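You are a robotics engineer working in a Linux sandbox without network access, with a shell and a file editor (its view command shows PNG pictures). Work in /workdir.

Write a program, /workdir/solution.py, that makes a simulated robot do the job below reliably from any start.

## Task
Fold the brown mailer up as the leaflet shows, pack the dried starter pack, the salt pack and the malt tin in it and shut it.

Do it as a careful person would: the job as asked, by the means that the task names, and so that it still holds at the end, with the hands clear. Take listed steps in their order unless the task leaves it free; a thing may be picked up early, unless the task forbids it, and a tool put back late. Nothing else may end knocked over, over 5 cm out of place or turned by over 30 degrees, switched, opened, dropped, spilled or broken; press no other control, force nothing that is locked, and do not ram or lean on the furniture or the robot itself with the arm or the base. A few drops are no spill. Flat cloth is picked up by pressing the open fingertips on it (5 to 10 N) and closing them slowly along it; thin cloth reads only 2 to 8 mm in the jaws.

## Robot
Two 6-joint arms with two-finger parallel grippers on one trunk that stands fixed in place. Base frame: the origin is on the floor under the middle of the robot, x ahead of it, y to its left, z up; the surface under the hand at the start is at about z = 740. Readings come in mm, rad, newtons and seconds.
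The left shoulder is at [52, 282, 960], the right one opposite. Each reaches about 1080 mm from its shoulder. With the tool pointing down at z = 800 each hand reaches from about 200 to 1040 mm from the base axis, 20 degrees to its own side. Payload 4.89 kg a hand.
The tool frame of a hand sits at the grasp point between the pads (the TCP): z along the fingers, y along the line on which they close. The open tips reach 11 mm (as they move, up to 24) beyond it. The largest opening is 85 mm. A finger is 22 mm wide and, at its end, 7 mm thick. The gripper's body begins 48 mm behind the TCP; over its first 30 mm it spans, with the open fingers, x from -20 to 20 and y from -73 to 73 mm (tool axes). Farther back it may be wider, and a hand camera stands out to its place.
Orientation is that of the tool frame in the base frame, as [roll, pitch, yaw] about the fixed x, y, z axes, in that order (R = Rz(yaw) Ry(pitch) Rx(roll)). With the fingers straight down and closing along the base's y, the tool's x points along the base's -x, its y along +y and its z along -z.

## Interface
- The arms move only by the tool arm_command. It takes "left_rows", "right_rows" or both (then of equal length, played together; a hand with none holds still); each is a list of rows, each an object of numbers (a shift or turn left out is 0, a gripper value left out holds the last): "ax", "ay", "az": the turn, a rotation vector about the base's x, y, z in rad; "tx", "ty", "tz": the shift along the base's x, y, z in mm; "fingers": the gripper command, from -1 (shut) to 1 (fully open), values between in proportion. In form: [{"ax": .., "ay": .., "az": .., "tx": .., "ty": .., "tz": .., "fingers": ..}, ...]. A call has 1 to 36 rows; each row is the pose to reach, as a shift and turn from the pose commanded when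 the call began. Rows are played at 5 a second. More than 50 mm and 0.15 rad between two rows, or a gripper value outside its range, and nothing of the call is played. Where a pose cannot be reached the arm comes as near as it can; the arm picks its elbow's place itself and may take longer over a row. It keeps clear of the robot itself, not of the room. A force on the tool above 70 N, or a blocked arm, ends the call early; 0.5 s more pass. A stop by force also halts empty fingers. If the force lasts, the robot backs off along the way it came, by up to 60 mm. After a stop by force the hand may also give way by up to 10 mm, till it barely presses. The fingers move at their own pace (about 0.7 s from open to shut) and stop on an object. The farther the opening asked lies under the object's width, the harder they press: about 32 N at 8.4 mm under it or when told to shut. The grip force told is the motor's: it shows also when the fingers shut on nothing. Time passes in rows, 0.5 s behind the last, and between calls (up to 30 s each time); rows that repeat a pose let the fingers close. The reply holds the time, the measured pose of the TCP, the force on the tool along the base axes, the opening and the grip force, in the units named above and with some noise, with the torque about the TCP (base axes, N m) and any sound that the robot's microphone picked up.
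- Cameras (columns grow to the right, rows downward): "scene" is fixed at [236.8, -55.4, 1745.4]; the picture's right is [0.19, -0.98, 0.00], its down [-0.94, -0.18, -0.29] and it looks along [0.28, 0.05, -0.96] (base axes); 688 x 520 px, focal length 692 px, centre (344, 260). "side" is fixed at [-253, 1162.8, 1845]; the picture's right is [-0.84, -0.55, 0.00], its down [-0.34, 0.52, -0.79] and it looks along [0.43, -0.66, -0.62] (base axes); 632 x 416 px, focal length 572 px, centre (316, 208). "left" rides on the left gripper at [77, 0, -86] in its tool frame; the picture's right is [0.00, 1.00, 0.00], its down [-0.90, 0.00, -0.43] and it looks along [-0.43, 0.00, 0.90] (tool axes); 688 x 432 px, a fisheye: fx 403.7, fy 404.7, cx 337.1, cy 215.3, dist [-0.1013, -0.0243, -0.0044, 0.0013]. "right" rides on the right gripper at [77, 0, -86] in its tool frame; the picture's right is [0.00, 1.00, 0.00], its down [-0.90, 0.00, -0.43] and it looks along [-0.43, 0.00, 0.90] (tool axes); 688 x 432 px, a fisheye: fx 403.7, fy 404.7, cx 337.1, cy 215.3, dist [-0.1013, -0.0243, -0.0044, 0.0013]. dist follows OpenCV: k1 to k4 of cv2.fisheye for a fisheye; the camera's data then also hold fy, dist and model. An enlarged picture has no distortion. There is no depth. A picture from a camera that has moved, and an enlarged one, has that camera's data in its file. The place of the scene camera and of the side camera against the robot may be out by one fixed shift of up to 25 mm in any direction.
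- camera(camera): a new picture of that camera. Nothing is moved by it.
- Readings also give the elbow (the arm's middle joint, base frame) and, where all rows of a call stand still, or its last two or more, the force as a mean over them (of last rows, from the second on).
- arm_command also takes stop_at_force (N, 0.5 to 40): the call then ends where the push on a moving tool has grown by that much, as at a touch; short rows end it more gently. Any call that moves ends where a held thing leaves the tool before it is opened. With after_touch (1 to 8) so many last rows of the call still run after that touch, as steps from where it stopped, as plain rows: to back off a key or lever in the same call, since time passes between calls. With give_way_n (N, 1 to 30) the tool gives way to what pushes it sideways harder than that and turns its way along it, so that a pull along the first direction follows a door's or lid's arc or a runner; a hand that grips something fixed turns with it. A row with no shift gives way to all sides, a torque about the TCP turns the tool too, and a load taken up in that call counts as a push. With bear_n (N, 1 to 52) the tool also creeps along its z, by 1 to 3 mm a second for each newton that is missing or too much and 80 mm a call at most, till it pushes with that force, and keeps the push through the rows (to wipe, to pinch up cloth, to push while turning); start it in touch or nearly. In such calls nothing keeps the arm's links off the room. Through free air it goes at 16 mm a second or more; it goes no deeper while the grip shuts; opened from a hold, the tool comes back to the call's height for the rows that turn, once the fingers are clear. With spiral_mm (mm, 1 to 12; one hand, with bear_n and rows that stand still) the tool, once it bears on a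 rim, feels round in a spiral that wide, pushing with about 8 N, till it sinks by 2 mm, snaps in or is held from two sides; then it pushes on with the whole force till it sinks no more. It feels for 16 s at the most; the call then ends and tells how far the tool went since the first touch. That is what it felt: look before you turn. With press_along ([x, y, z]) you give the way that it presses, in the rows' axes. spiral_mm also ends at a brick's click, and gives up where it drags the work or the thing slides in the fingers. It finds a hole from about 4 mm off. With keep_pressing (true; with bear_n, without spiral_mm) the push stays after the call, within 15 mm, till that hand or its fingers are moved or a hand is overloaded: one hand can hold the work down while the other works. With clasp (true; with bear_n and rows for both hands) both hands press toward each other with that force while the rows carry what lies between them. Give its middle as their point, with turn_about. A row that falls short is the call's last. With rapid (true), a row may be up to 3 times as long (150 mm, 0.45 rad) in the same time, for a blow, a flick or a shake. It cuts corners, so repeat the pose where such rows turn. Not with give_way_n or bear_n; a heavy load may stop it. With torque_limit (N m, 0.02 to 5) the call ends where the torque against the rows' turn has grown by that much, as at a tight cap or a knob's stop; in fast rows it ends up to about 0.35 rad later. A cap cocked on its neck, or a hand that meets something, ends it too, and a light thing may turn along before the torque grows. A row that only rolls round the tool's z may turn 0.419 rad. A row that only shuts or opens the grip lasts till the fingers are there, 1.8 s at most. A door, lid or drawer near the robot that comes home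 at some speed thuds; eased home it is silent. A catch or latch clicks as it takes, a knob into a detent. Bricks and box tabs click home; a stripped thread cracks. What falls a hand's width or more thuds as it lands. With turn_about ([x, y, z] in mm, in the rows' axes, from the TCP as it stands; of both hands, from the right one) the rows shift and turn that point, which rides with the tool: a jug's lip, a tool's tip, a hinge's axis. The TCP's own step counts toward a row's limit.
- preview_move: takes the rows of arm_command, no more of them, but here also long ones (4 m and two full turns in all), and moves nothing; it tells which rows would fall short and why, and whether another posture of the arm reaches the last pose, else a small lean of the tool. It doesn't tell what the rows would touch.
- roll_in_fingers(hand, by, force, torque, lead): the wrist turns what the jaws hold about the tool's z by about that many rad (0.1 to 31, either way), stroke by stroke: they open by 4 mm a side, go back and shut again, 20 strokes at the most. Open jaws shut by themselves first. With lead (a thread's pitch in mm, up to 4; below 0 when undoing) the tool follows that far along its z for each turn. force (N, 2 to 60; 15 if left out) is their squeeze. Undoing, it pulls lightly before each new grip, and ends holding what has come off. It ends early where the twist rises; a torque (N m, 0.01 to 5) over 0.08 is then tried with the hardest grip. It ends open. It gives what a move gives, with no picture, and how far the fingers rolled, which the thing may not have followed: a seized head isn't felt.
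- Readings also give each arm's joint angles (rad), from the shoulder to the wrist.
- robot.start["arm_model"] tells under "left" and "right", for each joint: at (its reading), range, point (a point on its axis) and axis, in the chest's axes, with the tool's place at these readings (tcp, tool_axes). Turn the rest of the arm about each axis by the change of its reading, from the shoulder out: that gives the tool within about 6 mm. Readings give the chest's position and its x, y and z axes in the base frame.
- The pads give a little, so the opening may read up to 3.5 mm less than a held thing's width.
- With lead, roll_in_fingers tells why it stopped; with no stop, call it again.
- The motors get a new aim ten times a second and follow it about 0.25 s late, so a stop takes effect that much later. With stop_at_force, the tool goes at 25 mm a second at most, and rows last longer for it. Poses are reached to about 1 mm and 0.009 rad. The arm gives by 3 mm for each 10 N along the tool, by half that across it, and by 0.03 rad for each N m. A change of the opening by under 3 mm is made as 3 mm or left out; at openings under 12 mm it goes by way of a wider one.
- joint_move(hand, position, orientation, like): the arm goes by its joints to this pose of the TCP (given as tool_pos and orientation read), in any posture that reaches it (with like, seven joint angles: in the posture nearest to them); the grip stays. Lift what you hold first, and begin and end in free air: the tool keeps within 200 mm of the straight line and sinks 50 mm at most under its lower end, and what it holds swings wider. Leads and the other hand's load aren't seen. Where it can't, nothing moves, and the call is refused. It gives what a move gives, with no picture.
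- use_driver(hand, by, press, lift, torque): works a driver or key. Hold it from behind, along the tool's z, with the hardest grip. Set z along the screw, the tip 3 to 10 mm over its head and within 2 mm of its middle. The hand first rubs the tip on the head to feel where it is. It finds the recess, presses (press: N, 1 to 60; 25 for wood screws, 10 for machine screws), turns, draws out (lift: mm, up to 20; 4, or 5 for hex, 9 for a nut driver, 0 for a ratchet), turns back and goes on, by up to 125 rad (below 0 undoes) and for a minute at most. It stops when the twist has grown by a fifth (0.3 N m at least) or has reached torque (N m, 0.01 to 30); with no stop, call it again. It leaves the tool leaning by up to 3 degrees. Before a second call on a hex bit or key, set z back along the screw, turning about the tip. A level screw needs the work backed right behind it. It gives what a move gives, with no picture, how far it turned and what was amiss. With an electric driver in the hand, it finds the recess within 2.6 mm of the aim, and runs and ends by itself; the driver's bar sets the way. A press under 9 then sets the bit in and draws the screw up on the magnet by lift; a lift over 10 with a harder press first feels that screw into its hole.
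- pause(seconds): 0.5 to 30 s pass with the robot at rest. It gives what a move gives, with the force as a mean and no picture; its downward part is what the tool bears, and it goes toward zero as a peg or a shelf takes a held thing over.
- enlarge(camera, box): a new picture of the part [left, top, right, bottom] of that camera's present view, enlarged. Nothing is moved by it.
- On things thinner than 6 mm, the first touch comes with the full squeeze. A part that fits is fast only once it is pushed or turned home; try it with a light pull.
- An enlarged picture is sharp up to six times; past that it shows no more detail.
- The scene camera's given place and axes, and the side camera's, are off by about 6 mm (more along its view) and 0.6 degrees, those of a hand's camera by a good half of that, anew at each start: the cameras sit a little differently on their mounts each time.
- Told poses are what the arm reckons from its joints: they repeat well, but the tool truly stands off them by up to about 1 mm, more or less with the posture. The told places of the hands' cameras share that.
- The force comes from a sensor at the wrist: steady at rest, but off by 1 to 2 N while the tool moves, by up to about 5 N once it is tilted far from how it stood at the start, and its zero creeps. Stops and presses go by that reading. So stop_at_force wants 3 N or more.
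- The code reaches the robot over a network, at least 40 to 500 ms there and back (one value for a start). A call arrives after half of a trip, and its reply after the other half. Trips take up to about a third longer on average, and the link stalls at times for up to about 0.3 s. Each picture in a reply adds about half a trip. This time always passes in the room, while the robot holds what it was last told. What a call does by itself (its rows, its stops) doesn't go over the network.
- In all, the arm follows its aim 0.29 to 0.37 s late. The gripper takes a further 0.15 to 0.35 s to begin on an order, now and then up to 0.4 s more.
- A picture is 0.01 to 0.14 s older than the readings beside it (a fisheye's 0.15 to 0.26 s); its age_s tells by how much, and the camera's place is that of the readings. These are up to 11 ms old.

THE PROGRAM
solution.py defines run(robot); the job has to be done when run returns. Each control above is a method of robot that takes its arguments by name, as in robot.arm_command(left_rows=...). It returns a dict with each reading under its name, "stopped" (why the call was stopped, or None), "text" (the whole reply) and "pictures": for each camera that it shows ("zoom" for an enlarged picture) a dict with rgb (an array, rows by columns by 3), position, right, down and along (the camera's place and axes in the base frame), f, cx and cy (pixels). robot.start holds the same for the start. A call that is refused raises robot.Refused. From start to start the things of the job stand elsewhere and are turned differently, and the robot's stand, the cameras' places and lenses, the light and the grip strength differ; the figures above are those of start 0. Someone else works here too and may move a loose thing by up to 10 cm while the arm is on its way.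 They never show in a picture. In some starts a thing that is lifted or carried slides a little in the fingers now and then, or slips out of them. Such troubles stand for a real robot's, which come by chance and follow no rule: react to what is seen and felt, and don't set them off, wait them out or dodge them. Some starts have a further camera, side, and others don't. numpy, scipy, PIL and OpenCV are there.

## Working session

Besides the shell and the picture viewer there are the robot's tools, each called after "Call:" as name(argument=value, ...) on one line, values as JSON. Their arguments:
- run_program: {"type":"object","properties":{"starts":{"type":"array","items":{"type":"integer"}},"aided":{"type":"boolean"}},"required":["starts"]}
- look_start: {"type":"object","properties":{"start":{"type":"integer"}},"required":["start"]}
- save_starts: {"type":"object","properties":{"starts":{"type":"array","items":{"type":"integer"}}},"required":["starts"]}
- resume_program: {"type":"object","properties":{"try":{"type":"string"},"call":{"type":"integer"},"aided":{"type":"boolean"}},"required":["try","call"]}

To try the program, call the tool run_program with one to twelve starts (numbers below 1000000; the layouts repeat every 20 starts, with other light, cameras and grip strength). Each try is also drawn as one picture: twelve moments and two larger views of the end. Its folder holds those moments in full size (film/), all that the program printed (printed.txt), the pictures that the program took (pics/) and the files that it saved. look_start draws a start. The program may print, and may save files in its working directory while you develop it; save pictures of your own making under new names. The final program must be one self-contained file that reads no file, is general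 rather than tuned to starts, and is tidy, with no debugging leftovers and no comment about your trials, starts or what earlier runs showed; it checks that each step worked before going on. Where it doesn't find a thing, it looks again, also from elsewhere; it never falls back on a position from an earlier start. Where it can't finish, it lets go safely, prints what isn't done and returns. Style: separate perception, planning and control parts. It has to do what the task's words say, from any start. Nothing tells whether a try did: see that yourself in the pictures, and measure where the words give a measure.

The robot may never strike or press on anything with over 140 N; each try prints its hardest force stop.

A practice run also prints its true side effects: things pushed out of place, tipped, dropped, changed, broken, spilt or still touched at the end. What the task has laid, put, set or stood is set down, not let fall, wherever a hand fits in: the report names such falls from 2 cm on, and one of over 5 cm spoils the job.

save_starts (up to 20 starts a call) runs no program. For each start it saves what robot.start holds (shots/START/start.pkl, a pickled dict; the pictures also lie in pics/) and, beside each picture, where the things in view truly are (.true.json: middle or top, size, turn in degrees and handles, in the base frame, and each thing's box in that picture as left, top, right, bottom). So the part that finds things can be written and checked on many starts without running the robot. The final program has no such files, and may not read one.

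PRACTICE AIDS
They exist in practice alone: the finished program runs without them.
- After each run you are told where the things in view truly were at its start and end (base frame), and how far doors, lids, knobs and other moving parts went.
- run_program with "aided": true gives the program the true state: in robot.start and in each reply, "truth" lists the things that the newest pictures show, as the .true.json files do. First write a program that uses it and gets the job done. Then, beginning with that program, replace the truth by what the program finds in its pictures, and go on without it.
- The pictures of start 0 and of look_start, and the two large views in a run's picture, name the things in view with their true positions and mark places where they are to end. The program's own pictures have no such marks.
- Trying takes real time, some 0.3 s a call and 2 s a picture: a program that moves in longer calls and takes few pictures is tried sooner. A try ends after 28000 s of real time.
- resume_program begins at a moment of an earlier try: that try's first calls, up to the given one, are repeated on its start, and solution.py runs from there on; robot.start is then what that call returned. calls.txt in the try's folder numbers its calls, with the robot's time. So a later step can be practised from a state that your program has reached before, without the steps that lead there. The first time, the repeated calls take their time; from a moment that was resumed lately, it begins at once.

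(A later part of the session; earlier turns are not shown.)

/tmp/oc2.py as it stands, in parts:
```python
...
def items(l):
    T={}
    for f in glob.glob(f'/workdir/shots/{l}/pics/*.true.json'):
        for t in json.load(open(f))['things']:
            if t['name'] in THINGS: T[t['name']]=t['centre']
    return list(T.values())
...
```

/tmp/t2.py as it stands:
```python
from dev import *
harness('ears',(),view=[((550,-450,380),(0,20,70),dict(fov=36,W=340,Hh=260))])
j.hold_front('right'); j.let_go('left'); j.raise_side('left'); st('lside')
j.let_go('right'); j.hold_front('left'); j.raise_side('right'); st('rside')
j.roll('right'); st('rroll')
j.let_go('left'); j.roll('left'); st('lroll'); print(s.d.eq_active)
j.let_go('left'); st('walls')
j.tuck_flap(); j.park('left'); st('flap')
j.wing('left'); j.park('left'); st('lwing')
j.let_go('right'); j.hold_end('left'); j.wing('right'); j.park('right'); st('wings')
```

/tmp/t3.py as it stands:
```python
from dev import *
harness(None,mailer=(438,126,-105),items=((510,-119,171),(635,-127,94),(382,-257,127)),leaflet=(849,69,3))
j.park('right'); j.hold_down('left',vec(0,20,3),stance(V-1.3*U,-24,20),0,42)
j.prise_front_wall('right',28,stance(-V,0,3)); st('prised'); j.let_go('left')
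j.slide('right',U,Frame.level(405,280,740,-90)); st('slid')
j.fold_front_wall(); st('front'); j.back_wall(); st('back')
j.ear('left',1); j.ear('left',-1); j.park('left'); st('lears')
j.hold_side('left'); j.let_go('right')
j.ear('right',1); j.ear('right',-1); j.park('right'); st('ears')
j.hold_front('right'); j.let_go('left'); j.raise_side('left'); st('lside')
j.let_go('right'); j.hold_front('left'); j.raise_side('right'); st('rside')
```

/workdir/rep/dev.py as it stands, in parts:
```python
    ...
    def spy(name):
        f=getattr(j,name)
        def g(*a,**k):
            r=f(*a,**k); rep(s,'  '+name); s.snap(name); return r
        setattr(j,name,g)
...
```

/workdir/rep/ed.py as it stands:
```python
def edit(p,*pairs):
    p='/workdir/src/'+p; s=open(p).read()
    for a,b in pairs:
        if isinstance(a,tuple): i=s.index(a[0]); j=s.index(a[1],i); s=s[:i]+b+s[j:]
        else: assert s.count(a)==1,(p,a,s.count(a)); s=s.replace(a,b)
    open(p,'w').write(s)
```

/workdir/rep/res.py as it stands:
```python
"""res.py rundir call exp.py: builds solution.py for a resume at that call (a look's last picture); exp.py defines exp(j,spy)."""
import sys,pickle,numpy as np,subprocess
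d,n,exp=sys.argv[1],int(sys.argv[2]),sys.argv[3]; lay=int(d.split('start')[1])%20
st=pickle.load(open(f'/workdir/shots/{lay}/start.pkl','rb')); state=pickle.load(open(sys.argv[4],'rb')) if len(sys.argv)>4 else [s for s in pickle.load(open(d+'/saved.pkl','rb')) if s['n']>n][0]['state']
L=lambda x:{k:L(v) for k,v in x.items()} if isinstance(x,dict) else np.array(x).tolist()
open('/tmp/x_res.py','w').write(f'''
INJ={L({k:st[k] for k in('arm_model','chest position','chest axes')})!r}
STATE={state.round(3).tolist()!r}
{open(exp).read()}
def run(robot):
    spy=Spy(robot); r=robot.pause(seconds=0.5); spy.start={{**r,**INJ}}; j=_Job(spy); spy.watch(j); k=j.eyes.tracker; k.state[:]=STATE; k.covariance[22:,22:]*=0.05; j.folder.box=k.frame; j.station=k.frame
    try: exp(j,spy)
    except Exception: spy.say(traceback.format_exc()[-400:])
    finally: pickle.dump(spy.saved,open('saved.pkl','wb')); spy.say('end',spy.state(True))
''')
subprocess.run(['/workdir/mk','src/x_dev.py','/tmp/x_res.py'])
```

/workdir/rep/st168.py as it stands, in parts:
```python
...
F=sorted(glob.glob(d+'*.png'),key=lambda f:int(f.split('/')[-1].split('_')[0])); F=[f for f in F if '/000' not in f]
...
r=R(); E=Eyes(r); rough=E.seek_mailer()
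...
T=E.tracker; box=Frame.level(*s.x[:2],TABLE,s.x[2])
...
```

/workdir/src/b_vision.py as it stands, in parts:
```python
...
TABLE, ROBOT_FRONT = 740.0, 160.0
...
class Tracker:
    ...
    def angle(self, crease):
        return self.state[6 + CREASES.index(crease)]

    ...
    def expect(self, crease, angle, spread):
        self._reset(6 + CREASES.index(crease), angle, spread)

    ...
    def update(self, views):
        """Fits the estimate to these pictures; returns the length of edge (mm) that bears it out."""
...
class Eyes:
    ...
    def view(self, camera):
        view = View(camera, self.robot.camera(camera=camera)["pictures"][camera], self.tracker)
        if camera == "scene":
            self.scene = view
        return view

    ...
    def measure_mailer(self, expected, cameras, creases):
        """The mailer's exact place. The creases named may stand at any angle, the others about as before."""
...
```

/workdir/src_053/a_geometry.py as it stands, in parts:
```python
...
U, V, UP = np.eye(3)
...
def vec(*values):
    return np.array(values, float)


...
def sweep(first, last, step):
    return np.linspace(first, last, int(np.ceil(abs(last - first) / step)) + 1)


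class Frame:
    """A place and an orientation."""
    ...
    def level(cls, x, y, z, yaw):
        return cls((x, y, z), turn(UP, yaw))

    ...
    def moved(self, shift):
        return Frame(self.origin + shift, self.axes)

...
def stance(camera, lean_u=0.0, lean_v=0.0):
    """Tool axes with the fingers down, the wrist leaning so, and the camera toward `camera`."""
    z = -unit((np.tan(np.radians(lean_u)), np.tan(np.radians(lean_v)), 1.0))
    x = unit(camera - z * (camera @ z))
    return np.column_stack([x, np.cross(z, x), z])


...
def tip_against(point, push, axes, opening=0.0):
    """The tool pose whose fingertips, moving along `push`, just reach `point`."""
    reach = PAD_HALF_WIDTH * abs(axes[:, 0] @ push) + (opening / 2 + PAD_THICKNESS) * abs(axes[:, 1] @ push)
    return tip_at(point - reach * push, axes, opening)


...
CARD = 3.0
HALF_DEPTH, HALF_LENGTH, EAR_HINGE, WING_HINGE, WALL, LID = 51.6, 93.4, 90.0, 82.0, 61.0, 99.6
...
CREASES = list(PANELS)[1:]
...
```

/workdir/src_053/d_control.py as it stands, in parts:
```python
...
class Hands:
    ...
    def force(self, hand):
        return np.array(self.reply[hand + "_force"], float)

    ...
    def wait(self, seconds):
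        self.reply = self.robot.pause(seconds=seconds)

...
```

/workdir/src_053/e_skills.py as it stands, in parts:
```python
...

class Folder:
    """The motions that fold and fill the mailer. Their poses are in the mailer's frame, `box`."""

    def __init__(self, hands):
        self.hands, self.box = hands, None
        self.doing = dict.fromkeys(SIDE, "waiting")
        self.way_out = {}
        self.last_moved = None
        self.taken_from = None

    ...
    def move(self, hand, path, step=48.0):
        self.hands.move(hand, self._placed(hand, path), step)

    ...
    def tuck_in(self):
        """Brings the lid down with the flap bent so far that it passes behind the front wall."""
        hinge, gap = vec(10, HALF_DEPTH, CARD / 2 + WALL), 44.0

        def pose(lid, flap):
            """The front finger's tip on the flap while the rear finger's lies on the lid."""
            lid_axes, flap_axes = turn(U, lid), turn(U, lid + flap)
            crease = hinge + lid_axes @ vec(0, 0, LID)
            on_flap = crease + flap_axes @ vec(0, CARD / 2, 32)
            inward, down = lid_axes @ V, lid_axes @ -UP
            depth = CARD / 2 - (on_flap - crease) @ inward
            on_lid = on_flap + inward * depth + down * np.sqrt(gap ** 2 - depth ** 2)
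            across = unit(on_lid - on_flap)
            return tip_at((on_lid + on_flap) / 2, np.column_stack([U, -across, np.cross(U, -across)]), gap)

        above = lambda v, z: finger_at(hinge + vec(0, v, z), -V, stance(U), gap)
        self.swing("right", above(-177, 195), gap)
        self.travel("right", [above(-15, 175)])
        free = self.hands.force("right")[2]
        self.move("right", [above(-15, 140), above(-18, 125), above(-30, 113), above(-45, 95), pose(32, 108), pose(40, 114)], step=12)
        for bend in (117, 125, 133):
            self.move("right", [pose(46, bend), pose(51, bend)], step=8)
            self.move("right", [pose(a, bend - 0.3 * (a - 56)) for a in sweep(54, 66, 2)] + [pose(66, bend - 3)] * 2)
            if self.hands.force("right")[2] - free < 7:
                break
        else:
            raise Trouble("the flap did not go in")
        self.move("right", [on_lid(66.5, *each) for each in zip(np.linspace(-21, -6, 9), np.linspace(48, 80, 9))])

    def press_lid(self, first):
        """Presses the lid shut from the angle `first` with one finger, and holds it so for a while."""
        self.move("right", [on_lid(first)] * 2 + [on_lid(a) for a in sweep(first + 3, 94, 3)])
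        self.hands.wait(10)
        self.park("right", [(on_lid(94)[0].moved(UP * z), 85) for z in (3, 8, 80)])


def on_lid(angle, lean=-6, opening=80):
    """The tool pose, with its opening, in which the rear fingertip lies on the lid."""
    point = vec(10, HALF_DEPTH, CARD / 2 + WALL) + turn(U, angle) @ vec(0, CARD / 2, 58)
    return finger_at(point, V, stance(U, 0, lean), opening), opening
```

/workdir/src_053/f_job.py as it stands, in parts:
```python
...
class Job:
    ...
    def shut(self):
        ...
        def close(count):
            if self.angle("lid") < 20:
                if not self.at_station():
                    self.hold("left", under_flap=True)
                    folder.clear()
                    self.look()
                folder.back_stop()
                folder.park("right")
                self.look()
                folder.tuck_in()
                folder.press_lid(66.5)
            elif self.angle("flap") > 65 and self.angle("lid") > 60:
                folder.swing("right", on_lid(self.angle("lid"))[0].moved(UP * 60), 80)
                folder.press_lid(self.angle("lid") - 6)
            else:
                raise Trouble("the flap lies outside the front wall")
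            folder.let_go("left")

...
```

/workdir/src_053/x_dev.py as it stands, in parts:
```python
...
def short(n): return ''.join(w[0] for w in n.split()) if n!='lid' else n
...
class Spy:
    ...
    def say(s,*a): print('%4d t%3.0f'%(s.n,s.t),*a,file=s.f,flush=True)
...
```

```bash
cd /workdir; cat >> rep/st168.py <<'E'
T.expect('lid',55,5.); 
r.i=F.index(d+'520_zoom.png'); f=E.measure_mailer(f,['left','right'],['lid','flap']); print(f.origin,f.yaw,{c:round(T.angle(c),1) for c in CREASES[:4]})
E
./r rep/st168.py | tail -3; ls runs/053_start168/film runs/053_start168; cat runs/053_start168/printed.txt; for d in runs/05[02]_start*; do grep -A3 -B1 "tuck_in" $d/log.txt | grep -o "err([^)]*)" | tr '\n' ' '; echo; done | head -30
```

```text
[455.14 222.94 740.  ] 0.03320168889574622
[455.21 222.1  740.  ] 0.06382555713775707 {'front': 90, 'back': 89, 'lid': -1, 'flap': 46, 'left back ear': 90, 'left front ear': 90, 'left wing': 90, 'left outer': 89, 'left top': 90, 'left inner': 90, 'right back ear': 90, 'right front ear': 90, 'right wing': 92, 'right outer': 89, 'right top': 90, 'right inner': 90}
[455.84 219.71 740.  ] 0.03522235899499507 {'front': np.float64(89.9), 'back': np.float64(90.0), 'lid': np.float64(53.1), 'flap': np.float64(49.9)}
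runs/053_start168:
calls.txt
film
film.png
pics
printed.txt
solution.py

runs/053_start168/film:
00_0s.png
01_36s.png
02_64s.png
03_101s.png
04_154s.png
05_239s.png
06_359s.png
07_501s.png
08_692s.png
09_813s.png
10_903s.png
11_1043s.png
raising the outer side walls: it did not come out as it should
shutting the lid: it did not come out as it should
shutting the lid: the flap lies outside the front wall
shutting the lid: the flap lies outside the front wall
Stopped: the flap lies outside the front wall. Not done: shutting the lid.
err(0.1 0.6 0.1) err(-1.7 1.7 0.3) err(-1.7 1.8 0.3) err(-0.5 -0.2 -0.1) err(-0.5 -0.4 -0.1) 
err(-0.3 0.4 -0.0) err(-0.3 -0.5 -0.0) err(-0.5 -0.5 -0.2) err(-0.2 -0.1 -0.1) err(0.0 -0.3 0.2) 
err(-0.4 -0.5 0.1) err(-0.6 1.4 0.1) err(-0.6 1.7 0.1) err(-0.1 -0.9 0.3) err(-0.1 -1.1 0.3) 
err(-1.1 0.0 0.1) err(-2.3 2.6 -0.6) err(-2.1 2.5 -0.2) err(-1.2 0.3 -0.1) err(-1.0 0.5 -0.3) 
err(-0.3 -0.4 0.0) err(-0.3 -1.9 -0.4) err(-0.2 -1.4 -0.5) err(-0.3 -0.8 0.0) err(-0.5 -0.6 0.3) 
err(-0.2 -0.2 0.2) err(-0.5 1.7 -0.3) err(-0.6 2.4 -0.2) err(0.2 0.1 -0.1) err(0.4 0.3 -0.3) 
err(-1.8 -0.1 0.1) err(-3.0 1.9 -0.5) err(-2.9 1.8 -0.4) err(-1.6 -0.3 -0.2) err(-1.4 -0.5 -0.4) 
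err(0.3 -0.8 -0.1) err(-0.5 0.5 -0.1) err(-0.5 0.4 -0.1) err(0.2 -1.0 0.0) err(0.2 -1.2 0.0) 
err(-0.3 0.0 0.2) err(-1.2 2.1 -0.4) err(-1.2 2.2 -0.3) err(-0.3 0.2 0.1) err(-0.3 0.0 0.1) 
err(-0.3 -1.0 0.2) err(-0.5 -1.7 -0.0) err(-0.5 -1.6 -0.0) err(0.2 -1.1 0.1) err(0.4 -1.3 0.3) 
err(-0.2 -1.9 -0.0) err(-0.2 -2.8 -0.3) err(-0.1 -2.9 -0.5) err(-0.2 -1.9 0.1) err(-0.4 -2.1 0.4) 
err(-1.3 -0.0 0.2) err(-1.5 2.0 0.0) err(-1.8 2.2 0.1) err(-0.7 -0.0 0.3) err(-0.5 0.2 0.1) 
err(-0.7 0.2 0.2) err(-2.2 2.2 -0.4) err(-2.2 2.8 -0.5) err(-1.2 0.5 0.0) err(-1.4 0.7 -0.2) 
err(1.6 -2.6 -0.2) err(1.5 -2.5 -0.2) err(0.7 -2.8 0.0) err(0.7 -2.6 0.0) 
err(-0.3 -0.9 -0.1) err(-1.3 -0.0 -0.1) err(-1.1 0.1 -0.1) err(-0.8 -1.5 -0.1) err(-0.8 -1.3 -0.1) 
err(0.2 0.1 0.1) err(-0.4 2.6 0.0) err(-0.3 2.6 0.0) err(-0.2 0.3 0.1) err(-0.4 0.5 0.3) 
err(-1.2 0.2 -0.2) err(-1.2 2.9 0.3) err(-1.2 3.0 0.0) err(-1.3 0.3 0.0) err(-1.5 0.5 0.3) 
err(0.0 -0.9 0.3) err(-0.8 -2.2 0.4) err(-0.9 -2.1 -0.0) err(-0.2 -1.2 0.5) err(-0.2 -1.0 0.5) 
err(-0.9 0.0 -0.2) err(-0.9 0.1 -0.1) err(-1.2 -1.5 -0.1) err(-1.0 -1.7 0.2) 
err(-0.7 -0.6 0.1) err(-1.5 1.5 -0.1) err(-1.4 1.6 -0.1) err(-1.0 -0.7 -0.1) err(-1.2 -0.9 0.2) 
err(-0.6 -0.4 0.3) err(-1.6 0.7 0.3) err(-1.4 1.4 0.3) err(-0.8 -0.3 0.1) err(-0.8 -0.1 0.1) 
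err(-0.9 0.4 -0.1) err(-1.1 -0.7 -0.2) err(-1.2 -0.6 -0.1) err(-0.6 0.5 -0.0) err(-0.4 0.3 -0.2) 
err(0.2 -0.1 0.3) err(-0.6 -0.2 -0.5) err(-0.5 -0.0 -0.4) err(0.2 -0.2 0.0) err(0.0 0.0 -0.1) 
err(0.0 0.5 0.2) err(-0.8 -1.0 -0.6) err(-0.7 -1.0 -0.5) err(-0.1 -0.4 -0.4) err(-0.1 -0.6 -0.3) 
```

```bash
cd /workdir; ls exp | tr '\n' ' '
```

```text
e1.py e2.py e3.py e4.py e5.py e6.py e7.py e8.py e9.py lib.py p1.py s1.py s2.py s3.py s4.py s5.py s6.py s7.py t168.py t_drop.py 
```

```bash
cd /workdir; python3 - <<'E'
s=open('src/e_skills.py').read()
s=s.replace("for bend in (117, 125, 133):","for bend in TUCK_BENDS:")
s=s.replace("\nclass Folder","\nTUCK_BENDS = (117, 125, 133)\n\n\nclass Folder",1)
open('src/e_skills.py','w').write(s)
E
sed -n 1,22p src/e_skills.py; cat > exp/tlib.py <<'E'
def setup(j,spy,dv=0):
    f=j.folder; f.doing.update(left='pressing',right='parked')
    stop=tip_against(vec(0, HALF_DEPTH + CARD / 2, 26), -V, stance(-V, 0, 66)); f.way_out["left"] = [V * 8, V * 8 - stop.axes[:, 2] * 150 + UP * 30]
    j.eyes.view('scene'); f.box=Frame.level(455.1,221.9+dv,TABLE,0.05)
    return f
def tell(spy,what):
    spy.say(what,{short(k):v['now'] for k,v in spy.T.items() if k in('lid','tuck flap','front wall','back wall')},spy.job.hands.force('right'),spy.T.get('front wall',{}).get('pivot'))
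E
cat exp/tlib.py - > exp/t2.py <<'E'
def exp(j,spy):
    global TUCK_BENDS
    TUCK_BENDS=(133,)
    f=setup(j,spy); f.tuck_in(); tell(spy,'tucked')
    f.move("right", [on_lid(66.5)] * 2 + [on_lid(a) for a in sweep(69.5, 94, 3)]); tell(spy,'pressed')
    f.move("right",[(on_lid(94)[0].moved(UP * z), 85) for z in (3, 8, 30,60)]); tell(spy,'released')
    j.hands.wait(5); tell(spy,'5s')
E
python3 rep/res.py runs/053_start168 456 exp/t2.py /tmp/st168.pkl
```

```text
def panel_point(hinge, out, angle, radius):
    """A point on the outer face of a panel that has swung up by `angle`."""
    return (hinge + UP * CARD / 2 + radius * (out * cos(angle) + UP * sin(angle))
            + CARD / 2 * (out * sin(angle) - UP * cos(angle)))


def finger_at(point, toward, axes, opening, behind=0.0):
    """The tool pose with the tip of the finger on the side `toward` at `point`, `behind` its pad's face."""
    across = unit(axes[:, 1] * (axes[:, 1] @ toward))
    return tip_at(point - across * (opening / 2 + behind), axes, opening)


TUCK_BENDS = (117, 125, 133)


class Folder:
    """The motions that fold and fill the mailer. Their poses are in the mailer's frame, `box`."""

    def __init__(self, hands):
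        self.hands, self.box = hands, None
```

Call:
resume_program(try="runs/053_start168", call=456, aided=true)

```text
start 168: the program ran to its end; ended at 1017 s after 11 calls; force stops 0; side effects: none; picture: runs/056_start168/film.png
truly, at the start (base frame, mm): brown mailer middle [497.0, 162.0, 741.0], turned 115.0 degrees; dried starter pack middle [432.0, -210.0, 748.0], turned -78.0 degrees; brown mailer inside top [493.0, 161.0, 743.0], turned 115.0 degrees; salt pack middle [678.0, -174.0, 748.0], turned -174.0 degrees; malt tin middle [585.0, -120.0, 748.0], turned 95.0 degrees; brown mailer right front ear middle [522.0, 298.0, 741.0], turned to -0.0 degrees (shut 90.0, open 0.0); brown mailer front wall middle [571.0, 197.0, 741.0], turned to 0.0 degrees (shut 90.0, open 0.0); brown mailer right outer wall middle [444.0, 274.0, 741.0], turned to -0.0 degrees (shut 90.0, open 0.0); brown mailer right wall top middle [429.0, 305.0, 741.0], turned to -0.0 degrees (shut 90.0, open 0.0); brown mailer right inner wall middle [415.0, 335.0, 741.0], turned to 0.0 degrees (shut 90.0, open 0.0); lid disc middle [640.0, -310.0, 750.0], turned -90.0 degrees; brown mailer right back ear middle [376.0, 229.0, 741.0], turned to 0.0 degrees (shut 90.0, open 0.0); brown mailer back wall middle [423.0, 127.0, 741.0], turned to -0.0 degrees (shut 90.0, open 0.0); jar seal middle [545.0, -300.0, 745.0], turned -90.0 degrees; brown mailer left front ear middle [618.0, 95.0, 741.0], turned to -0.0 degrees (shut 90.0, open 0.0); raisin jar middle [575.0, -440.0, 799.0], turned -90.0 degrees
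truly, at the end (base frame, mm): brown mailer middle [455.0, 215.0, 741.0], turned 0.0 degrees; salt pack middle [509.0, 214.0, 751.0], turned -89.0 degrees; brown mailer tuck flap middle [455.0, 167.0, 863.0], turned to 61.7 degrees (shut 90.0, open 0.0); brown mailer back wall middle [455.0, 266.0, 772.0], turned to 91.2 degrees (shut 90.0, open 0.0); brown mailer lid middle [455.0, 229.0, 837.0], turned to 45.3 degrees (shut 90.0, open 0.0); brown mailer right lid wing middle [536.0, 214.0, 821.0], turned to 92.2 degrees (shut 90.0, open 0.0); brown mailer front wall middle [455.0, 164.0, 772.0], turned to 90.5 degrees (shut 90.0, open 0.0); brown mailer right wall top middle [545.0, 215.0, 802.0], turned to 93.9 degrees (shut 90.0, open 0.0); brown mailer left lid wing middle [373.0, 213.0, 821.0], turned to 90.3 degrees (shut 90.0, open 0.0); brown mailer right inner wall middle [541.0, 215.0, 772.0], turned to 85.4 degrees (shut 90.0, open 0.0); brown mailer left outer wall middle [361.0, 215.0, 772.0], turned to 89.6 degrees (shut 90.0, open 0.0); brown mailer right outer wall middle [548.0, 215.0, 772.0], turned to 89.6 degrees (shut 90.0, open 0.0); brown mailer left wall top middle [365.0, 215.0, 802.0], turned to 93.6 degrees (shut 90.0, open 0.0); leaflet middle [907.0, 69.0, 873.0], turned -94.0 degrees
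truly, parts that move: brown mailer right front ear turns from 90 (shut) to 0 (open) degrees: -0 at the start, -0 to -0 on the way, -0 at the end; brown mailer front wall turns from 90 (shut) to 0 (open) degrees: 0 at the start, 0 to 90.5 on the way, 90.5 at the end; brown mailer right outer wall turns from 90 (shut) to 0 (open) degrees: -0 at the start, -0 to 89.6 on the way, 89.6 at the end; brown mailer right wall top turns from 90 (shut) to 0 (open) degrees: -0 at the start, -0 to 94 on the way, 93.9 at the end; brown mailer right inner wall turns from 90 (shut) to 0 (open) degrees: 0 at the start, 0 to 85.4 on the way, 85.4 at the end; brown mailer right back ear turns from 90 (shut) to 0 (open) degrees: 0 at the start, 0 to 0 on the way, 0 at the end; brown mailer back wall turns from 90 (shut) to 0 (open) degrees: -0 at the start, -0 to 91.3 on the way, 91.2 at the end; brown mailer left front ear turns from 90 (shut) to 0 (open) degrees: -0 at the start, -0 to -0 on the way, -0 at the end
```

```bash
cd /workdir; cat > tl <<'E'
#!/bin/bash
d=$(ls -d runs/0*_start* | tail -1); echo $d; cut -c1-300 $d/log.txt
[ -n "$1" ] && sed -E "s/ (bw|[lr](be|fe|iw|ow|wt|lw))=[0-9-]+//g; s/arm_command //; s/\.0//g" $d/all.txt | cut -c1-200
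E
chmod +x tl; ./tl 1
```

```text
runs/056_start168
   7 t1005   tuck_in  err(0.2 5.7 0.1) tf=72 bw=91 lid=58 fw=89 rlw=92 rwt=94 llw=90 riw=85 row=90 lwt=94 liw=86 L[ 1.6 -1.2  0.4] w0.0  
   7 t1005 tucked {'tf': 71.5, 'bw': 91.3, 'lid': 58.5, 'fw': 89.4} [0.7 1.4 3.7] [455.0, 165.0, 741.0] 
   8 t1009 pressed {'bw': 91.3, 'tf': 58.8, 'lid': 84.7, 'fw': 90.5} [-0.9  2.  10.8] [455.0, 165.0, 741.0] 
   9 t1011 released {'tf': 61.7, 'bw': 91.2, 'lid': 45.3, 'fw': 90.5} [-0.2  0.4  0.7] [455.0, 163.0, 741.0] 
  10 t1016 5s {'tf': 61.7, 'bw': 91.2, 'lid': 45.3, 'fw': 90.5} [-0.3  0.1  0.4] [455.0, 163.0, 741.0] 
  10 t1016 end err(0.2 7.0 0.1) tf=62 lid=45 low=90 [tf~45/62] [lid~0/45] 
2 t992 ('l', [454, 302, 776], [2, -1, -0], 0) ('r', [465, 119, 1020], [0, -0, 1], 44.2) lid=-1 fw=89
3 t994 ('l', [454, 302, 776], [2, -0, -0], 0) ('r', [465, 280, 999], [0, 0, 1], 44.2) lid=-1 tf=46
4 t998 ('l', [454, 302, 776], [2, 1, 0], 0) ('r', [466, 217, 873], [1, -3, 5], 44.8) tf=107 lid=41 fw=89
5 t1000 ('l', [454, 302, 776], [2, -0, 0], 0) ('r', [465, 219, 856], [-1, -4, 7], 45.1) tf=127 lid=46 fw=89
6 t1002 ('l', [454, 302, 776], [2, -1, -0], 0) ('r', [465, 206, 839], [-0, 0, 4], 45.1) tf=126 lid=61 fw=89
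7 t1005 ('l', [454, 302, 776], [2, -1, 0], 0) ('r', [465, 180, 837], [1, 1, 4], 80.3) tf=72 lid=58 fw=89
8 t1009 ('l', [454, 302, 776], [2, -1, 0], 0) ('r', [465, 176, 813], [-1, 2, 11], 81.6) tf=59 lid=85 fw=90
9 t1011 ('l', [454, 302, 776], [2, -1, 0], 0) ('r', [465, 174, 869], [-0, 0, 1], 85.1) tf=62 lid=45 fw=90
10 t1016 pause ('l', [454, 302, 776], [2, -1, 0], 0) ('r', [465, 174, 869], [-0, 0, 0], 85.1) tf=62 lid=45 fw=90
```

```bash
cd /workdir; PYTHONPATH=rep python3 - <<'E'
from ed import edit
edit('e_skills.py',
("""        self.move("right", [on_lid(66.5, *each) for each in zip(np.linspace(-21, -6, 9), np.linspace(48, 80, 9))])
""","""        deeper = [on_lid(*each, gap) for each in zip(np.linspace(67, 78, 6), np.linspace(-21, -9, 6))]
        self.move("right", deeper + [on_lid(80, -6, opening) for opening in np.linspace(48, 80, 9)])
"""))
edit('f_job.py',("folder.press_lid(66.5)","folder.press_lid(80)"))
E
cat exp/tlib.py - > exp/t2.py <<'E'
def exp(j,spy):
    global TUCK_BENDS
    TUCK_BENDS=(133,)
    f=setup(j,spy); mv=f.move
    def split(h,p,**k):
        if len(p)==15:
            for q in (p[:3],p[3:6],p[6:10],p[10:]): mv(h,q,**k)
        else: mv(h,p,**k)
    f.move=split
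    f.tuck_in(); tell(spy,'tucked')
    f.move("right", [on_lid(80)] * 2 + [on_lid(a) for a in sweep(83, 94, 3)]); tell(spy,'pressed')
    f.move("right",[(on_lid(94)[0].moved(UP * z), 85) for z in (3, 8, 30,60)]); tell(spy,'released')
    j.hands.wait(5); tell(spy,'5s')
E
python3 rep/res.py runs/053_start168 456 exp/t2.py /tmp/st168.pkl
```

```text
(no output)
```

Call:
resume_program(try="runs/053_start168", call=456, aided=true)

```text
start 168: the program ran to its end; ended at 1019 s after 14 calls; force stops 0; side effects: none; picture: runs/057_start168/film.png
truly, at the start (base frame, mm): brown mailer middle [497.0, 162.0, 741.0], turned 115.0 degrees; dried starter pack middle [432.0, -210.0, 748.0], turned -78.0 degrees; brown mailer inside top [493.0, 161.0, 743.0], turned 115.0 degrees; salt pack middle [678.0, -174.0, 748.0], turned -174.0 degrees; malt tin middle [585.0, -120.0, 748.0], turned 95.0 degrees; brown mailer right front ear middle [522.0, 298.0, 741.0], turned to -0.0 degrees (shut 90.0, open 0.0); brown mailer front wall middle [571.0, 197.0, 741.0], turned to 0.0 degrees (shut 90.0, open 0.0); brown mailer right outer wall middle [444.0, 274.0, 741.0], turned to -0.0 degrees (shut 90.0, open 0.0); brown mailer right wall top middle [429.0, 305.0, 741.0], turned to -0.0 degrees (shut 90.0, open 0.0); brown mailer right inner wall middle [415.0, 335.0, 741.0], turned to 0.0 degrees (shut 90.0, open 0.0); lid disc middle [640.0, -310.0, 750.0], turned -90.0 degrees; brown mailer right back ear middle [376.0, 229.0, 741.0], turned to 0.0 degrees (shut 90.0, open 0.0); brown mailer back wall middle [423.0, 127.0, 741.0], turned to -0.0 degrees (shut 90.0, open 0.0); jar seal middle [545.0, -300.0, 745.0], turned -90.0 degrees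; brown mailer left front ear middle [618.0, 95.0, 741.0], turned to -0.0 degrees (shut 90.0, open 0.0); raisin jar middle [575.0, -440.0, 799.0], turned -90.0 degrees
truly, at the end (base frame, mm): brown mailer middle [456.0, 214.0, 741.0], turned 0.0 degrees; brown mailer back wall middle [456.0, 265.0, 772.0], turned to 91.1 degrees (shut 90.0, open 0.0); brown mailer lid middle [456.0, 215.0, 802.0], turned to 88.9 degrees (shut 90.0, open 0.0); brown mailer tuck flap middle [456.0, 165.0, 775.0], turned to 90.7 degrees (shut 90.0, open 0.0); brown mailer front wall middle [456.0, 162.0, 772.0], turned to 89.2 degrees (shut 90.0, open 0.0); brown mailer right wall top middle [546.0, 214.0, 802.0], turned to 93.9 degrees (shut 90.0, open 0.0); brown mailer left lid wing middle [374.0, 215.0, 780.0], turned to 90.3 degrees (shut 90.0, open 0.0); brown mailer right lid wing middle [537.0, 214.0, 780.0], turned to 92.2 degrees (shut 90.0, open 0.0); brown mailer left inner wall middle [370.0, 215.0, 772.0], turned to 85.7 degrees (shut 90.0, open 0.0); brown mailer right inner wall middle [542.0, 214.0, 772.0], turned to 85.4 degrees (shut 90.0, open 0.0); brown mailer left outer wall middle [362.0, 215.0, 772.0], turned to 89.6 degrees (shut 90.0, open 0.0); brown mailer left wall top middle [366.0, 215.0, 802.0], turned to 93.6 degrees (shut 90.0, open 0.0); brown mailer right outer wall middle [549.0, 214.0, 772.0], turned to 89.6 degrees (shut 90.0, open 0.0); leaflet middle [907.0, 69.0, 873.0], turned -94.0 degrees
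truly, parts that move: brown mailer right front ear turns from 90 (shut) to 0 (open) degrees: -0 at the start, -0 to -0 on the way, -0 at the end; brown mailer front wall turns from 90 (shut) to 0 (open) degrees: 0 at the start, 0 to 89.4 on the way, 89.2 at the end; brown mailer right outer wall turns from 90 (shut) to 0 (open) degrees: -0 at the start, -0 to 89.6 on the way, 89.6 at the end; brown mailer right wall top turns from 90 (shut) to 0 (open) degrees: -0 at the start, -0 to 94 on the way, 93.9 at the end; brown mailer right inner wall turns from 90 (shut) to 0 (open) degrees: 0 at the start, 0 to 85.4 on the way, 85.4 at the end; brown mailer right back ear turns from 90 (shut) to 0 (open) degrees: 0 at the start, 0 to 0 on the way, 0 at the end; brown mailer back wall turns from 90 (shut) to 0 (open) degrees: -0 at the start, -0 to 91.3 on the way, 91.1 at the end; brown mailer left front ear turns from 90 (shut) to 0 (open) degrees: -0 at the start, -0 to -0 on the way, -0 at the end
```

```bash
cd /workdir; ./tl 1
```

```text
runs/057_start168
  10 t1009   tuck_in  err(-0.8 7.7 0.1) tf=102 bw=91 lid=73 fw=89 rlw=92 rwt=94 riw=85 llw=90 row=90 lwt=94 liw=86 L[ 1.6 -0.8  0.3] w0.0  
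  10 t1009 tucked {'tf': 102.5, 'bw': 91.3, 'lid': 72.8, 'fw': 89.3} [-0.6  1.4  2.5] [456.0, 163.0, 741.0] 
  11 t1012 pressed {'bw': 91.2, 'tf': 90.9, 'fw': 89.2, 'lid': 88.7} [-0.5 -0.1  5.4] [456.0, 163.0, 741.0] 
  12 t1014 released {'bw': 91.1, 'lid': 88.9, 'tf': 90.7, 'fw': 89.2} [-0.4 -0.1  0.5] [456.0, 163.0, 741.0] 
  13 t1019 5s {'bw': 91.1, 'lid': 88.9, 'tf': 90.7, 'fw': 89.2} [-0.5  0.2  0.4] [456.0, 163.0, 741.0] 
  13 t1019 end err(-1.0 7.6 0.2) lid=89 tf=91 low=90 [lid~0/89] [tf~45/91] 
2 t992 ('l', [454, 302, 776], [2, -1, -0], 0) ('r', [466, 118, 1019], [-0, -0, 1], 44.2) lid=-1 fw=89
3 t994 ('l', [454, 302, 776], [2, -0, -0], 0) ('r', [464, 281, 999], [0, 0, 1], 44.2) lid=-1 tf=46
4 t998 ('l', [454, 302, 776], [2, 1, 0], 0) ('r', [466, 217, 873], [1, -3, 5], 44.8) tf=108 lid=40 fw=89
5 t1000 ('l', [454, 302, 776], [2, 0, -0], 0) ('r', [466, 219, 857], [-0, -2, 6], 45.1) tf=127 lid=45 fw=89
6 t1002 ('l', [454, 302, 776], [2, 0, 0], 0) ('r', [466, 206, 840], [-0, -0, 4], 45.1) tf=126 lid=61 fw=89
7 t1004 ('l', [454, 302, 776], [2, -1, 0], 0) ('r', [466, 192, 840], [-1, 2, 5], 45.4) tf=118 lid=62 fw=89
8 t1006 ('l', [454, 302, 776], [2, -1, 0], 0) ('r', [466, 192, 838], [-0, -2, 8], 45.4) tf=114 lid=68 fw=89
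9 t1008 ('l', [454, 302, 776], [2, -1, 0], 0) ('r', [466, 186, 831], [-1, 2, 4], 60.8) tf=102 lid=73 fw=89
10 t1009 ('l', [454, 302, 776], [2, -1, 0], 0) ('r', [466, 176, 824], [-1, 1, 2], 80.6) tf=102 lid=73 fw=89
11 t1012 ('l', [454, 302, 776], [2, -1, 0], 0) ('r', [466, 174, 811], [-0, -0, 5], 80.6) tf=91 fw=89 lid=89
12 t1014 ('l', [454, 302, 776], [2, -1, 0], 0) ('r', [466, 175, 869], [-0, -0, 0], 85.1) lid=89 tf=91 fw=89
13 t1019 pause ('l', [454, 302, 776], [2, -1, 0], 0) ('r', [466, 175, 869], [-0, 0, 0], 85.1) lid=89 tf=91 fw=89
```

```bash
cd /workdir; sed -i 's/^TUCK_BENDS = .*/TUCK_BENDS = (121, 129, 137)/' src/e_skills.py; cat exp/tlib.py - > exp/t3.py <<'E'
def exp(j,spy):
    f=setup(j,spy,DV)
    f.tuck_in(); tell(spy,'tucked'); f.press_lid(80); tell(spy,'pressed')
DV=-4.5
E
python3 rep/res.py runs/053_start168 456 exp/t3.py /tmp/st168.pkl
```

```text
(no output)
```

Call:
resume_program(try="runs/053_start168", call=456, aided=true)

```text
start 168: the program ran to its end; ended at 1025 s after 12 calls; force stops 0; side effects: none; picture: runs/058_start168/film.png
truly, at the start (base frame, mm): brown mailer middle [497.0, 162.0, 741.0], turned 115.0 degrees; dried starter pack middle [432.0, -210.0, 748.0], turned -78.0 degrees; brown mailer inside top [493.0, 161.0, 743.0], turned 115.0 degrees; salt pack middle [678.0, -174.0, 748.0], turned -174.0 degrees; malt tin middle [585.0, -120.0, 748.0], turned 95.0 degrees; brown mailer right front ear middle [522.0, 298.0, 741.0], turned to -0.0 degrees (shut 90.0, open 0.0); brown mailer front wall middle [571.0, 197.0, 741.0], turned to 0.0 degrees (shut 90.0, open 0.0); brown mailer right outer wall middle [444.0, 274.0, 741.0], turned to -0.0 degrees (shut 90.0, open 0.0); brown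 mailer right wall top middle [429.0, 305.0, 741.0], turned to -0.0 degrees (shut 90.0, open 0.0); brown mailer right inner wall middle [415.0, 335.0, 741.0], turned to 0.0 degrees (shut 90.0, open 0.0); lid disc middle [640.0, -310.0, 750.0], turned -90.0 degrees; brown mailer right back ear middle [376.0, 229.0, 741.0], turned to 0.0 degrees (shut 90.0, open 0.0); brown mailer back wall middle [423.0, 127.0, 741.0], turned to -0.0 degrees (shut 90.0, open 0.0); jar seal middle [545.0, -300.0, 745.0], turned -90.0 degrees; brown mailer left front ear middle [618.0, 95.0, 741.0], turned to -0.0 degrees (shut 90.0, open 0.0); raisin jar middle [575.0, -440.0, 799.0], turned -90.0 degrees
truly, at the end (base frame, mm): brown mailer middle [455.0, 218.0, 741.0], turned 1.0 degrees; brown mailer back wall middle [455.0, 269.0, 772.0], turned to 91.0 degrees (shut 90.0, open 0.0); brown mailer lid middle [455.0, 219.0, 801.0], turned to 90.7 degrees (shut 90.0, open 0.0); brown mailer right lid wing middle [537.0, 220.0, 779.0], turned to 92.2 degrees (shut 90.0, open 0.0); brown mailer left lid wing middle [374.0, 218.0, 779.0], turned to 90.3 degrees (shut 90.0, open 0.0); brown mailer right inner wall middle [542.0, 219.0, 772.0], turned to 85.3 degrees (shut 90.0, open 0.0); brown mailer left inner wall middle [369.0, 217.0, 772.0], turned to 85.7 degrees (shut 90.0, open 0.0); brown mailer right outer wall middle [549.0, 219.0, 772.0], turned to 89.6 degrees (shut 90.0, open 0.0); brown mailer left outer wall middle [362.0, 217.0, 772.0], turned to 89.6 degrees (shut 90.0, open 0.0); brown mailer right wall top middle [546.0, 219.0, 802.0], turned to 94.0 degrees (shut 90.0, open 0.0); brown mailer left wall top middle [365.0, 217.0, 802.0], turned to 93.6 degrees (shut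 90.0, open 0.0); brown mailer tuck flap middle [456.0, 169.0, 772.0], turned to 88.9 degrees (shut 90.0, open 0.0); brown mailer front wall middle [456.0, 166.0, 772.0], turned to 89.3 degrees (shut 90.0, open 0.0); stoneware weight middle [455.0, -310.0, 752.0], turned -90.0 degrees; jar seal middle [545.0, -300.0, 745.0], turned -90.0 degrees; lid disc middle [640.0, -310.0, 750.0], turned -90.0 degrees
truly, parts that move: brown mailer right front ear turns from 90 (shut) to 0 (open) degrees: -0 at the start, -0 to -0 on the way, -0 at the end; brown mailer front wall turns from 90 (shut) to 0 (open) degrees: 0 at the start, 0 to 89.4 on the way, 89.3 at the end; brown mailer right outer wall turns from 90 (shut) to 0 (open) degrees: -0 at the start, -0 to 89.6 on the way, 89.6 at the end; brown mailer right wall top turns from 90 (shut) to 0 (open) degrees: -0 at the start, -0 to 94 on the way, 94 at the end; brown mailer right inner wall turns from 90 (shut) to 0 (open) degrees: 0 at the start, 0 to 85.3 on the way, 85.3 at the end; brown mailer right back ear turns from 90 (shut) to 0 (open) degrees: 0 at the start, 0 to 0 on the way, 0 at the end; brown mailer back wall turns from 90 (shut) to 0 (open) degrees: -0 at the start, -0 to 91.3 on the way, 91 at the end; brown mailer left front ear turns from 90 (shut) to 0 (open) degrees: -0 at the start, -0 to -0 on the way, -0 at the end
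```

```bash
cd /workdir; ./tl 1; sed -i 's/^DV=.*/DV=3/' exp/t3.py; python3 rep/res.py runs/053_start168 456 exp/t3.py /tmp/st168.pkl
```

```text
runs/058_start168
   7 t1006   tuck_in  err(-0.2 -0.7 -0.6) tf=101 bw=91 lid=75 fw=89 rlw=92 rwt=94 riw=85 llw=90 row=90 lwt=94 liw=86 L[ 1.9 -0.8  0.3] w0.0  
   7 t1006 tucked {'tf': 101.1, 'bw': 91.2, 'lid': 75.2, 'fw': 89.1} [-0.3  1.4  3.9] [456.0, 167.0, 741.0] 
  11 t1025   press_lid  err(-0.2 -0.7 -0.6) lid=91 low=90 tf=89 L[ 1.9 -0.7 -0.3] w0.0  
  11 t1025 pressed {'bw': 91.0, 'lid': 90.7, 'tf': 88.9} [-1.5  0.6  0.7] None 
  11 t1025 end err(-0.2 -0.7 -0.6) [lid~0/91] [tf~45/89] 
2 t992 ('l', [454, 302, 776], [2, -1, 0], 0) ('r', [466, 114, 1020], [0, -0, 0], 44.2) lid=-1 fw=89
3 t994 ('l', [454, 302, 776], [2, -1, 0], 0) ('r', [464, 276, 999], [-0, -0, 1], 44.2) tf=46 lid=-1
4 t998 ('l', [454, 302, 776], [2, 0, 0], 0) ('r', [466, 212, 873], [0, -2, 5], 44.5) tf=100 lid=40 fw=89
5 t1000 ('l', [454, 302, 776], [2, 0, 0], 0) ('r', [466, 205, 859], [1, -1, 4], 44.8) tf=107 lid=50 fw=89
6 t1002 ('l', [454, 302, 776], [1, 1, 0], 0) ('r', [465, 191, 841], [-2, -2, 3], 44.5) tf=106 lid=64 fw=89
7 t1006 ('l', [454, 302, 776], [2, -1, 0], 0) ('r', [465, 171, 824], [-0, 1, 4], 81.3) tf=101 lid=75 fw=89
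8 t1009 ('l', [454, 302, 776], [2, -1, 0], 0) ('r', [465, 170, 810], [-1, -0, 4], 80.6) tf=90 fw=89 lid=90
9 t1020 pause ('l', [454, 302, 776], [2, -1, 0], 0) ('r', [465, 170, 810], [-0, -0, 3], 80.6) tf=89 fw=89 lid=91
10 t1021 ('l', [454, 302, 776], [2, -1, 0], 0) ('r', [465, 170, 889], [-0, 0, 0], 85.1) lid=91 tf=89 fw=89
11 t1025 ('l', [454, 302, 776], [2, -1, -0], 0) ('r', [446, -47, 940], [-2, 1, 1], 85.1) lid=91 tf=89
```

Call:
resume_program(try="runs/053_start168", call=456, aided=true)

```text
start 168: the program ran to its end; ended at 1025 s after 12 calls; force stops 0; side effects: none; picture: runs/059_start168/film.png
truly, at the start (base frame, mm): brown mailer middle [497.0, 162.0, 741.0], turned 115.0 degrees; dried starter pack middle [432.0, -210.0, 748.0], turned -78.0 degrees; brown mailer inside top [493.0, 161.0, 743.0], turned 115.0 degrees; salt pack middle [678.0, -174.0, 748.0], turned -174.0 degrees; malt tin middle [585.0, -120.0, 748.0], turned 95.0 degrees; brown mailer right front ear middle [522.0, 298.0, 741.0], turned to -0.0 degrees (shut 90.0, open 0.0); brown mailer front wall middle [571.0, 197.0, 741.0], turned to 0.0 degrees (shut 90.0, open 0.0); brown mailer right outer wall middle [444.0, 274.0, 741.0], turned to -0.0 degrees (shut 90.0, open 0.0); brown mailer right wall top middle [429.0, 305.0, 741.0], turned to -0.0 degrees (shut 90.0, open 0.0); brown mailer right inner wall middle [415.0, 335.0, 741.0], turned to 0.0 degrees (shut 90.0, open 0.0); lid disc middle [640.0, -310.0, 750.0], turned -90.0 degrees; brown mailer right back ear middle [376.0, 229.0, 741.0], turned to 0.0 degrees (shut 90.0, open 0.0); brown mailer back wall middle [423.0, 127.0, 741.0], turned to -0.0 degrees (shut 90.0, open 0.0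); jar seal middle [545.0, -300.0, 745.0], turned -90.0 degrees; brown mailer left front ear middle [618.0, 95.0, 741.0], turned to -0.0 degrees (shut 90.0, open 0.0); raisin jar middle [575.0, -440.0, 799.0], turned -90.0 degrees
truly, at the end (base frame, mm): brown mailer middle [456.0, 220.0, 741.0], turned 0.0 degrees; brown mailer back wall middle [456.0, 270.0, 772.0], turned to 91.1 degrees (shut 90.0, open 0.0); brown mailer lid middle [456.0, 220.0, 802.0], turned to 89.4 degrees (shut 90.0, open 0.0); brown mailer left lid wing middle [374.0, 220.0, 780.0], turned to 90.3 degrees (shut 90.0, open 0.0); brown mailer right lid wing middle [537.0, 220.0, 780.0], turned to 92.2 degrees (shut 90.0, open 0.0); brown mailer left inner wall middle [370.0, 219.0, 772.0], turned to 85.8 degrees (shut 90.0, open 0.0); brown mailer right inner wall middle [543.0, 220.0, 772.0], turned to 85.4 degrees (shut 90.0, open 0.0); brown mailer left outer wall middle [363.0, 219.0, 772.0], turned to 89.6 degrees (shut 90.0, open 0.0); brown mailer left wall top middle [366.0, 219.0, 802.0], turned to 93.6 degrees (shut 90.0, open 0.0); brown mailer right outer wall middle [550.0, 220.0, 772.0], turned to 89.6 degrees (shut 90.0, open 0.0); brown mailer right wall top middle [546.0, 220.0, 802.0], turned to 93.9 degrees (shut 90.0, open 0.0); brown mailer tuck flap middle [456.0, 171.0, 775.0], turned to 90.3 degrees (shut 90.0, open 0.0); brown mailer front wall middle [456.0, 168.0, 772.0], turned to 89.3 degrees (shut 90.0, open 0.0); stoneware weight middle [455.0, -310.0, 752.0], turned -90.0 degrees; jar seal middle [545.0, -300.0, 745.0], turned -90.0 degrees; lid disc middle [640.0, -310.0, 750.0], turned -90.0 degrees
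truly, parts that move: brown mailer right front ear turns from 90 (shut) to 0 (open) degrees: -0 at the start, -0 to -0 on the way, -0 at the end; brown mailer front wall turns from 90 (shut) to 0 (open) degrees: 0 at the start, 0 to 89.4 on the way, 89.3 at the end; brown mailer right outer wall turns from 90 (shut) to 0 (open) degrees: -0 at the start, -0 to 89.6 on the way, 89.6 at the end; brown mailer right wall top turns from 90 (shut) to 0 (open) degrees: -0 at the start, -0 to 94 on the way, 93.9 at the end; brown mailer right inner wall turns from 90 (shut) to 0 (open) degrees: 0 at the start, 0 to 85.4 on the way, 85.4 at the end; brown mailer right back ear turns from 90 (shut) to 0 (open) degrees: 0 at the start, 0 to 0 on the way, 0 at the end; brown mailer back wall turns from 90 (shut) to 0 (open) degrees: -0 at the start, -0 to 91.3 on the way, 91.1 at the end; brown mailer left front ear turns from 90 (shut) to 0 (open) degrees: -0 at the start, -0 to -0 on the way, -0 at the end
```

```bash
cd /workdir; ./tl 1
```

```text
runs/059_start168
   7 t1007   tuck_in  err(-0.8 5.1 0.0) tf=102 bw=91 lid=73 fw=89 rlw=92 rwt=94 riw=85 llw=90 row=90 lwt=94 liw=86 L[ 2.3 -0.8  0. ] w0.0  
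   7 t1007 tucked {'tf': 102.5, 'bw': 91.3, 'lid': 72.9, 'fw': 89.4} [-0.5  1.5  3.1] [456.0, 168.0, 741.0] 
  11 t1025   press_lid  err(-0.9 5.2 -0.1) lid=89 low=90 tf=90 L[ 2.  -0.7 -0.1] w0.0  
  11 t1025 pressed {'bw': 91.1, 'lid': 89.4, 'tf': 90.3} [-1.1  0.7  0.4] None 
  11 t1025 end err(-0.9 5.2 -0.1) [lid~0/89] [tf~45/90] 
2 t992 ('l', [454, 302, 776], [2, -0, -0], 0) ('r', [466, 122, 1019], [-0, -0, 1], 44.2) lid=-1 fw=89
3 t994 ('l', [454, 302, 776], [2, -1, 0], 0) ('r', [464, 283, 999], [0, 0, 1], 44.2) lid=-1 tf=46
4 t998 ('l', [454, 302, 776], [2, 1, 1], 0) ('r', [466, 220, 874], [1, -3, 6], 44.8) tf=112 lid=41 fw=89
5 t1000 ('l', [455, 302, 776], [2, 2, 0], 0) ('r', [465, 213, 859], [-0, -2, 5], 44.8) tf=120 lid=45 fw=89
6 t1003 ('l', [455, 302, 776], [2, 0, 0], 0) ('r', [465, 200, 841], [-1, -0, 3], 44.8) tf=119 lid=60 fw=89
7 t1007 ('l', [455, 302, 776], [2, -1, 0], 0) ('r', [465, 179, 825], [-0, 2, 3], 81.3) tf=102 lid=73 fw=89
8 t1009 ('l', [454, 302, 776], [2, -1, 0], 0) ('r', [465, 178, 812], [-1, -0, 5], 81.3) tf=92 fw=89 lid=88
9 t1020 pause ('l', [455, 302, 776], [2, -1, 0], 0) ('r', [465, 177, 811], [-1, -1, 4], 80.6) tf=90 fw=89 lid=89
10 t1022 ('l', [455, 302, 776], [2, -1, 0], 0) ('r', [465, 177, 890], [-0, 0, 0], 84.8) lid=89 tf=90 fw=89
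11 t1025 ('l', [455, 302, 776], [2, -1, -0], 0) ('r', [446, -38, 940], [-1, 1, 0], 84.8) lid=89 tf=90
```

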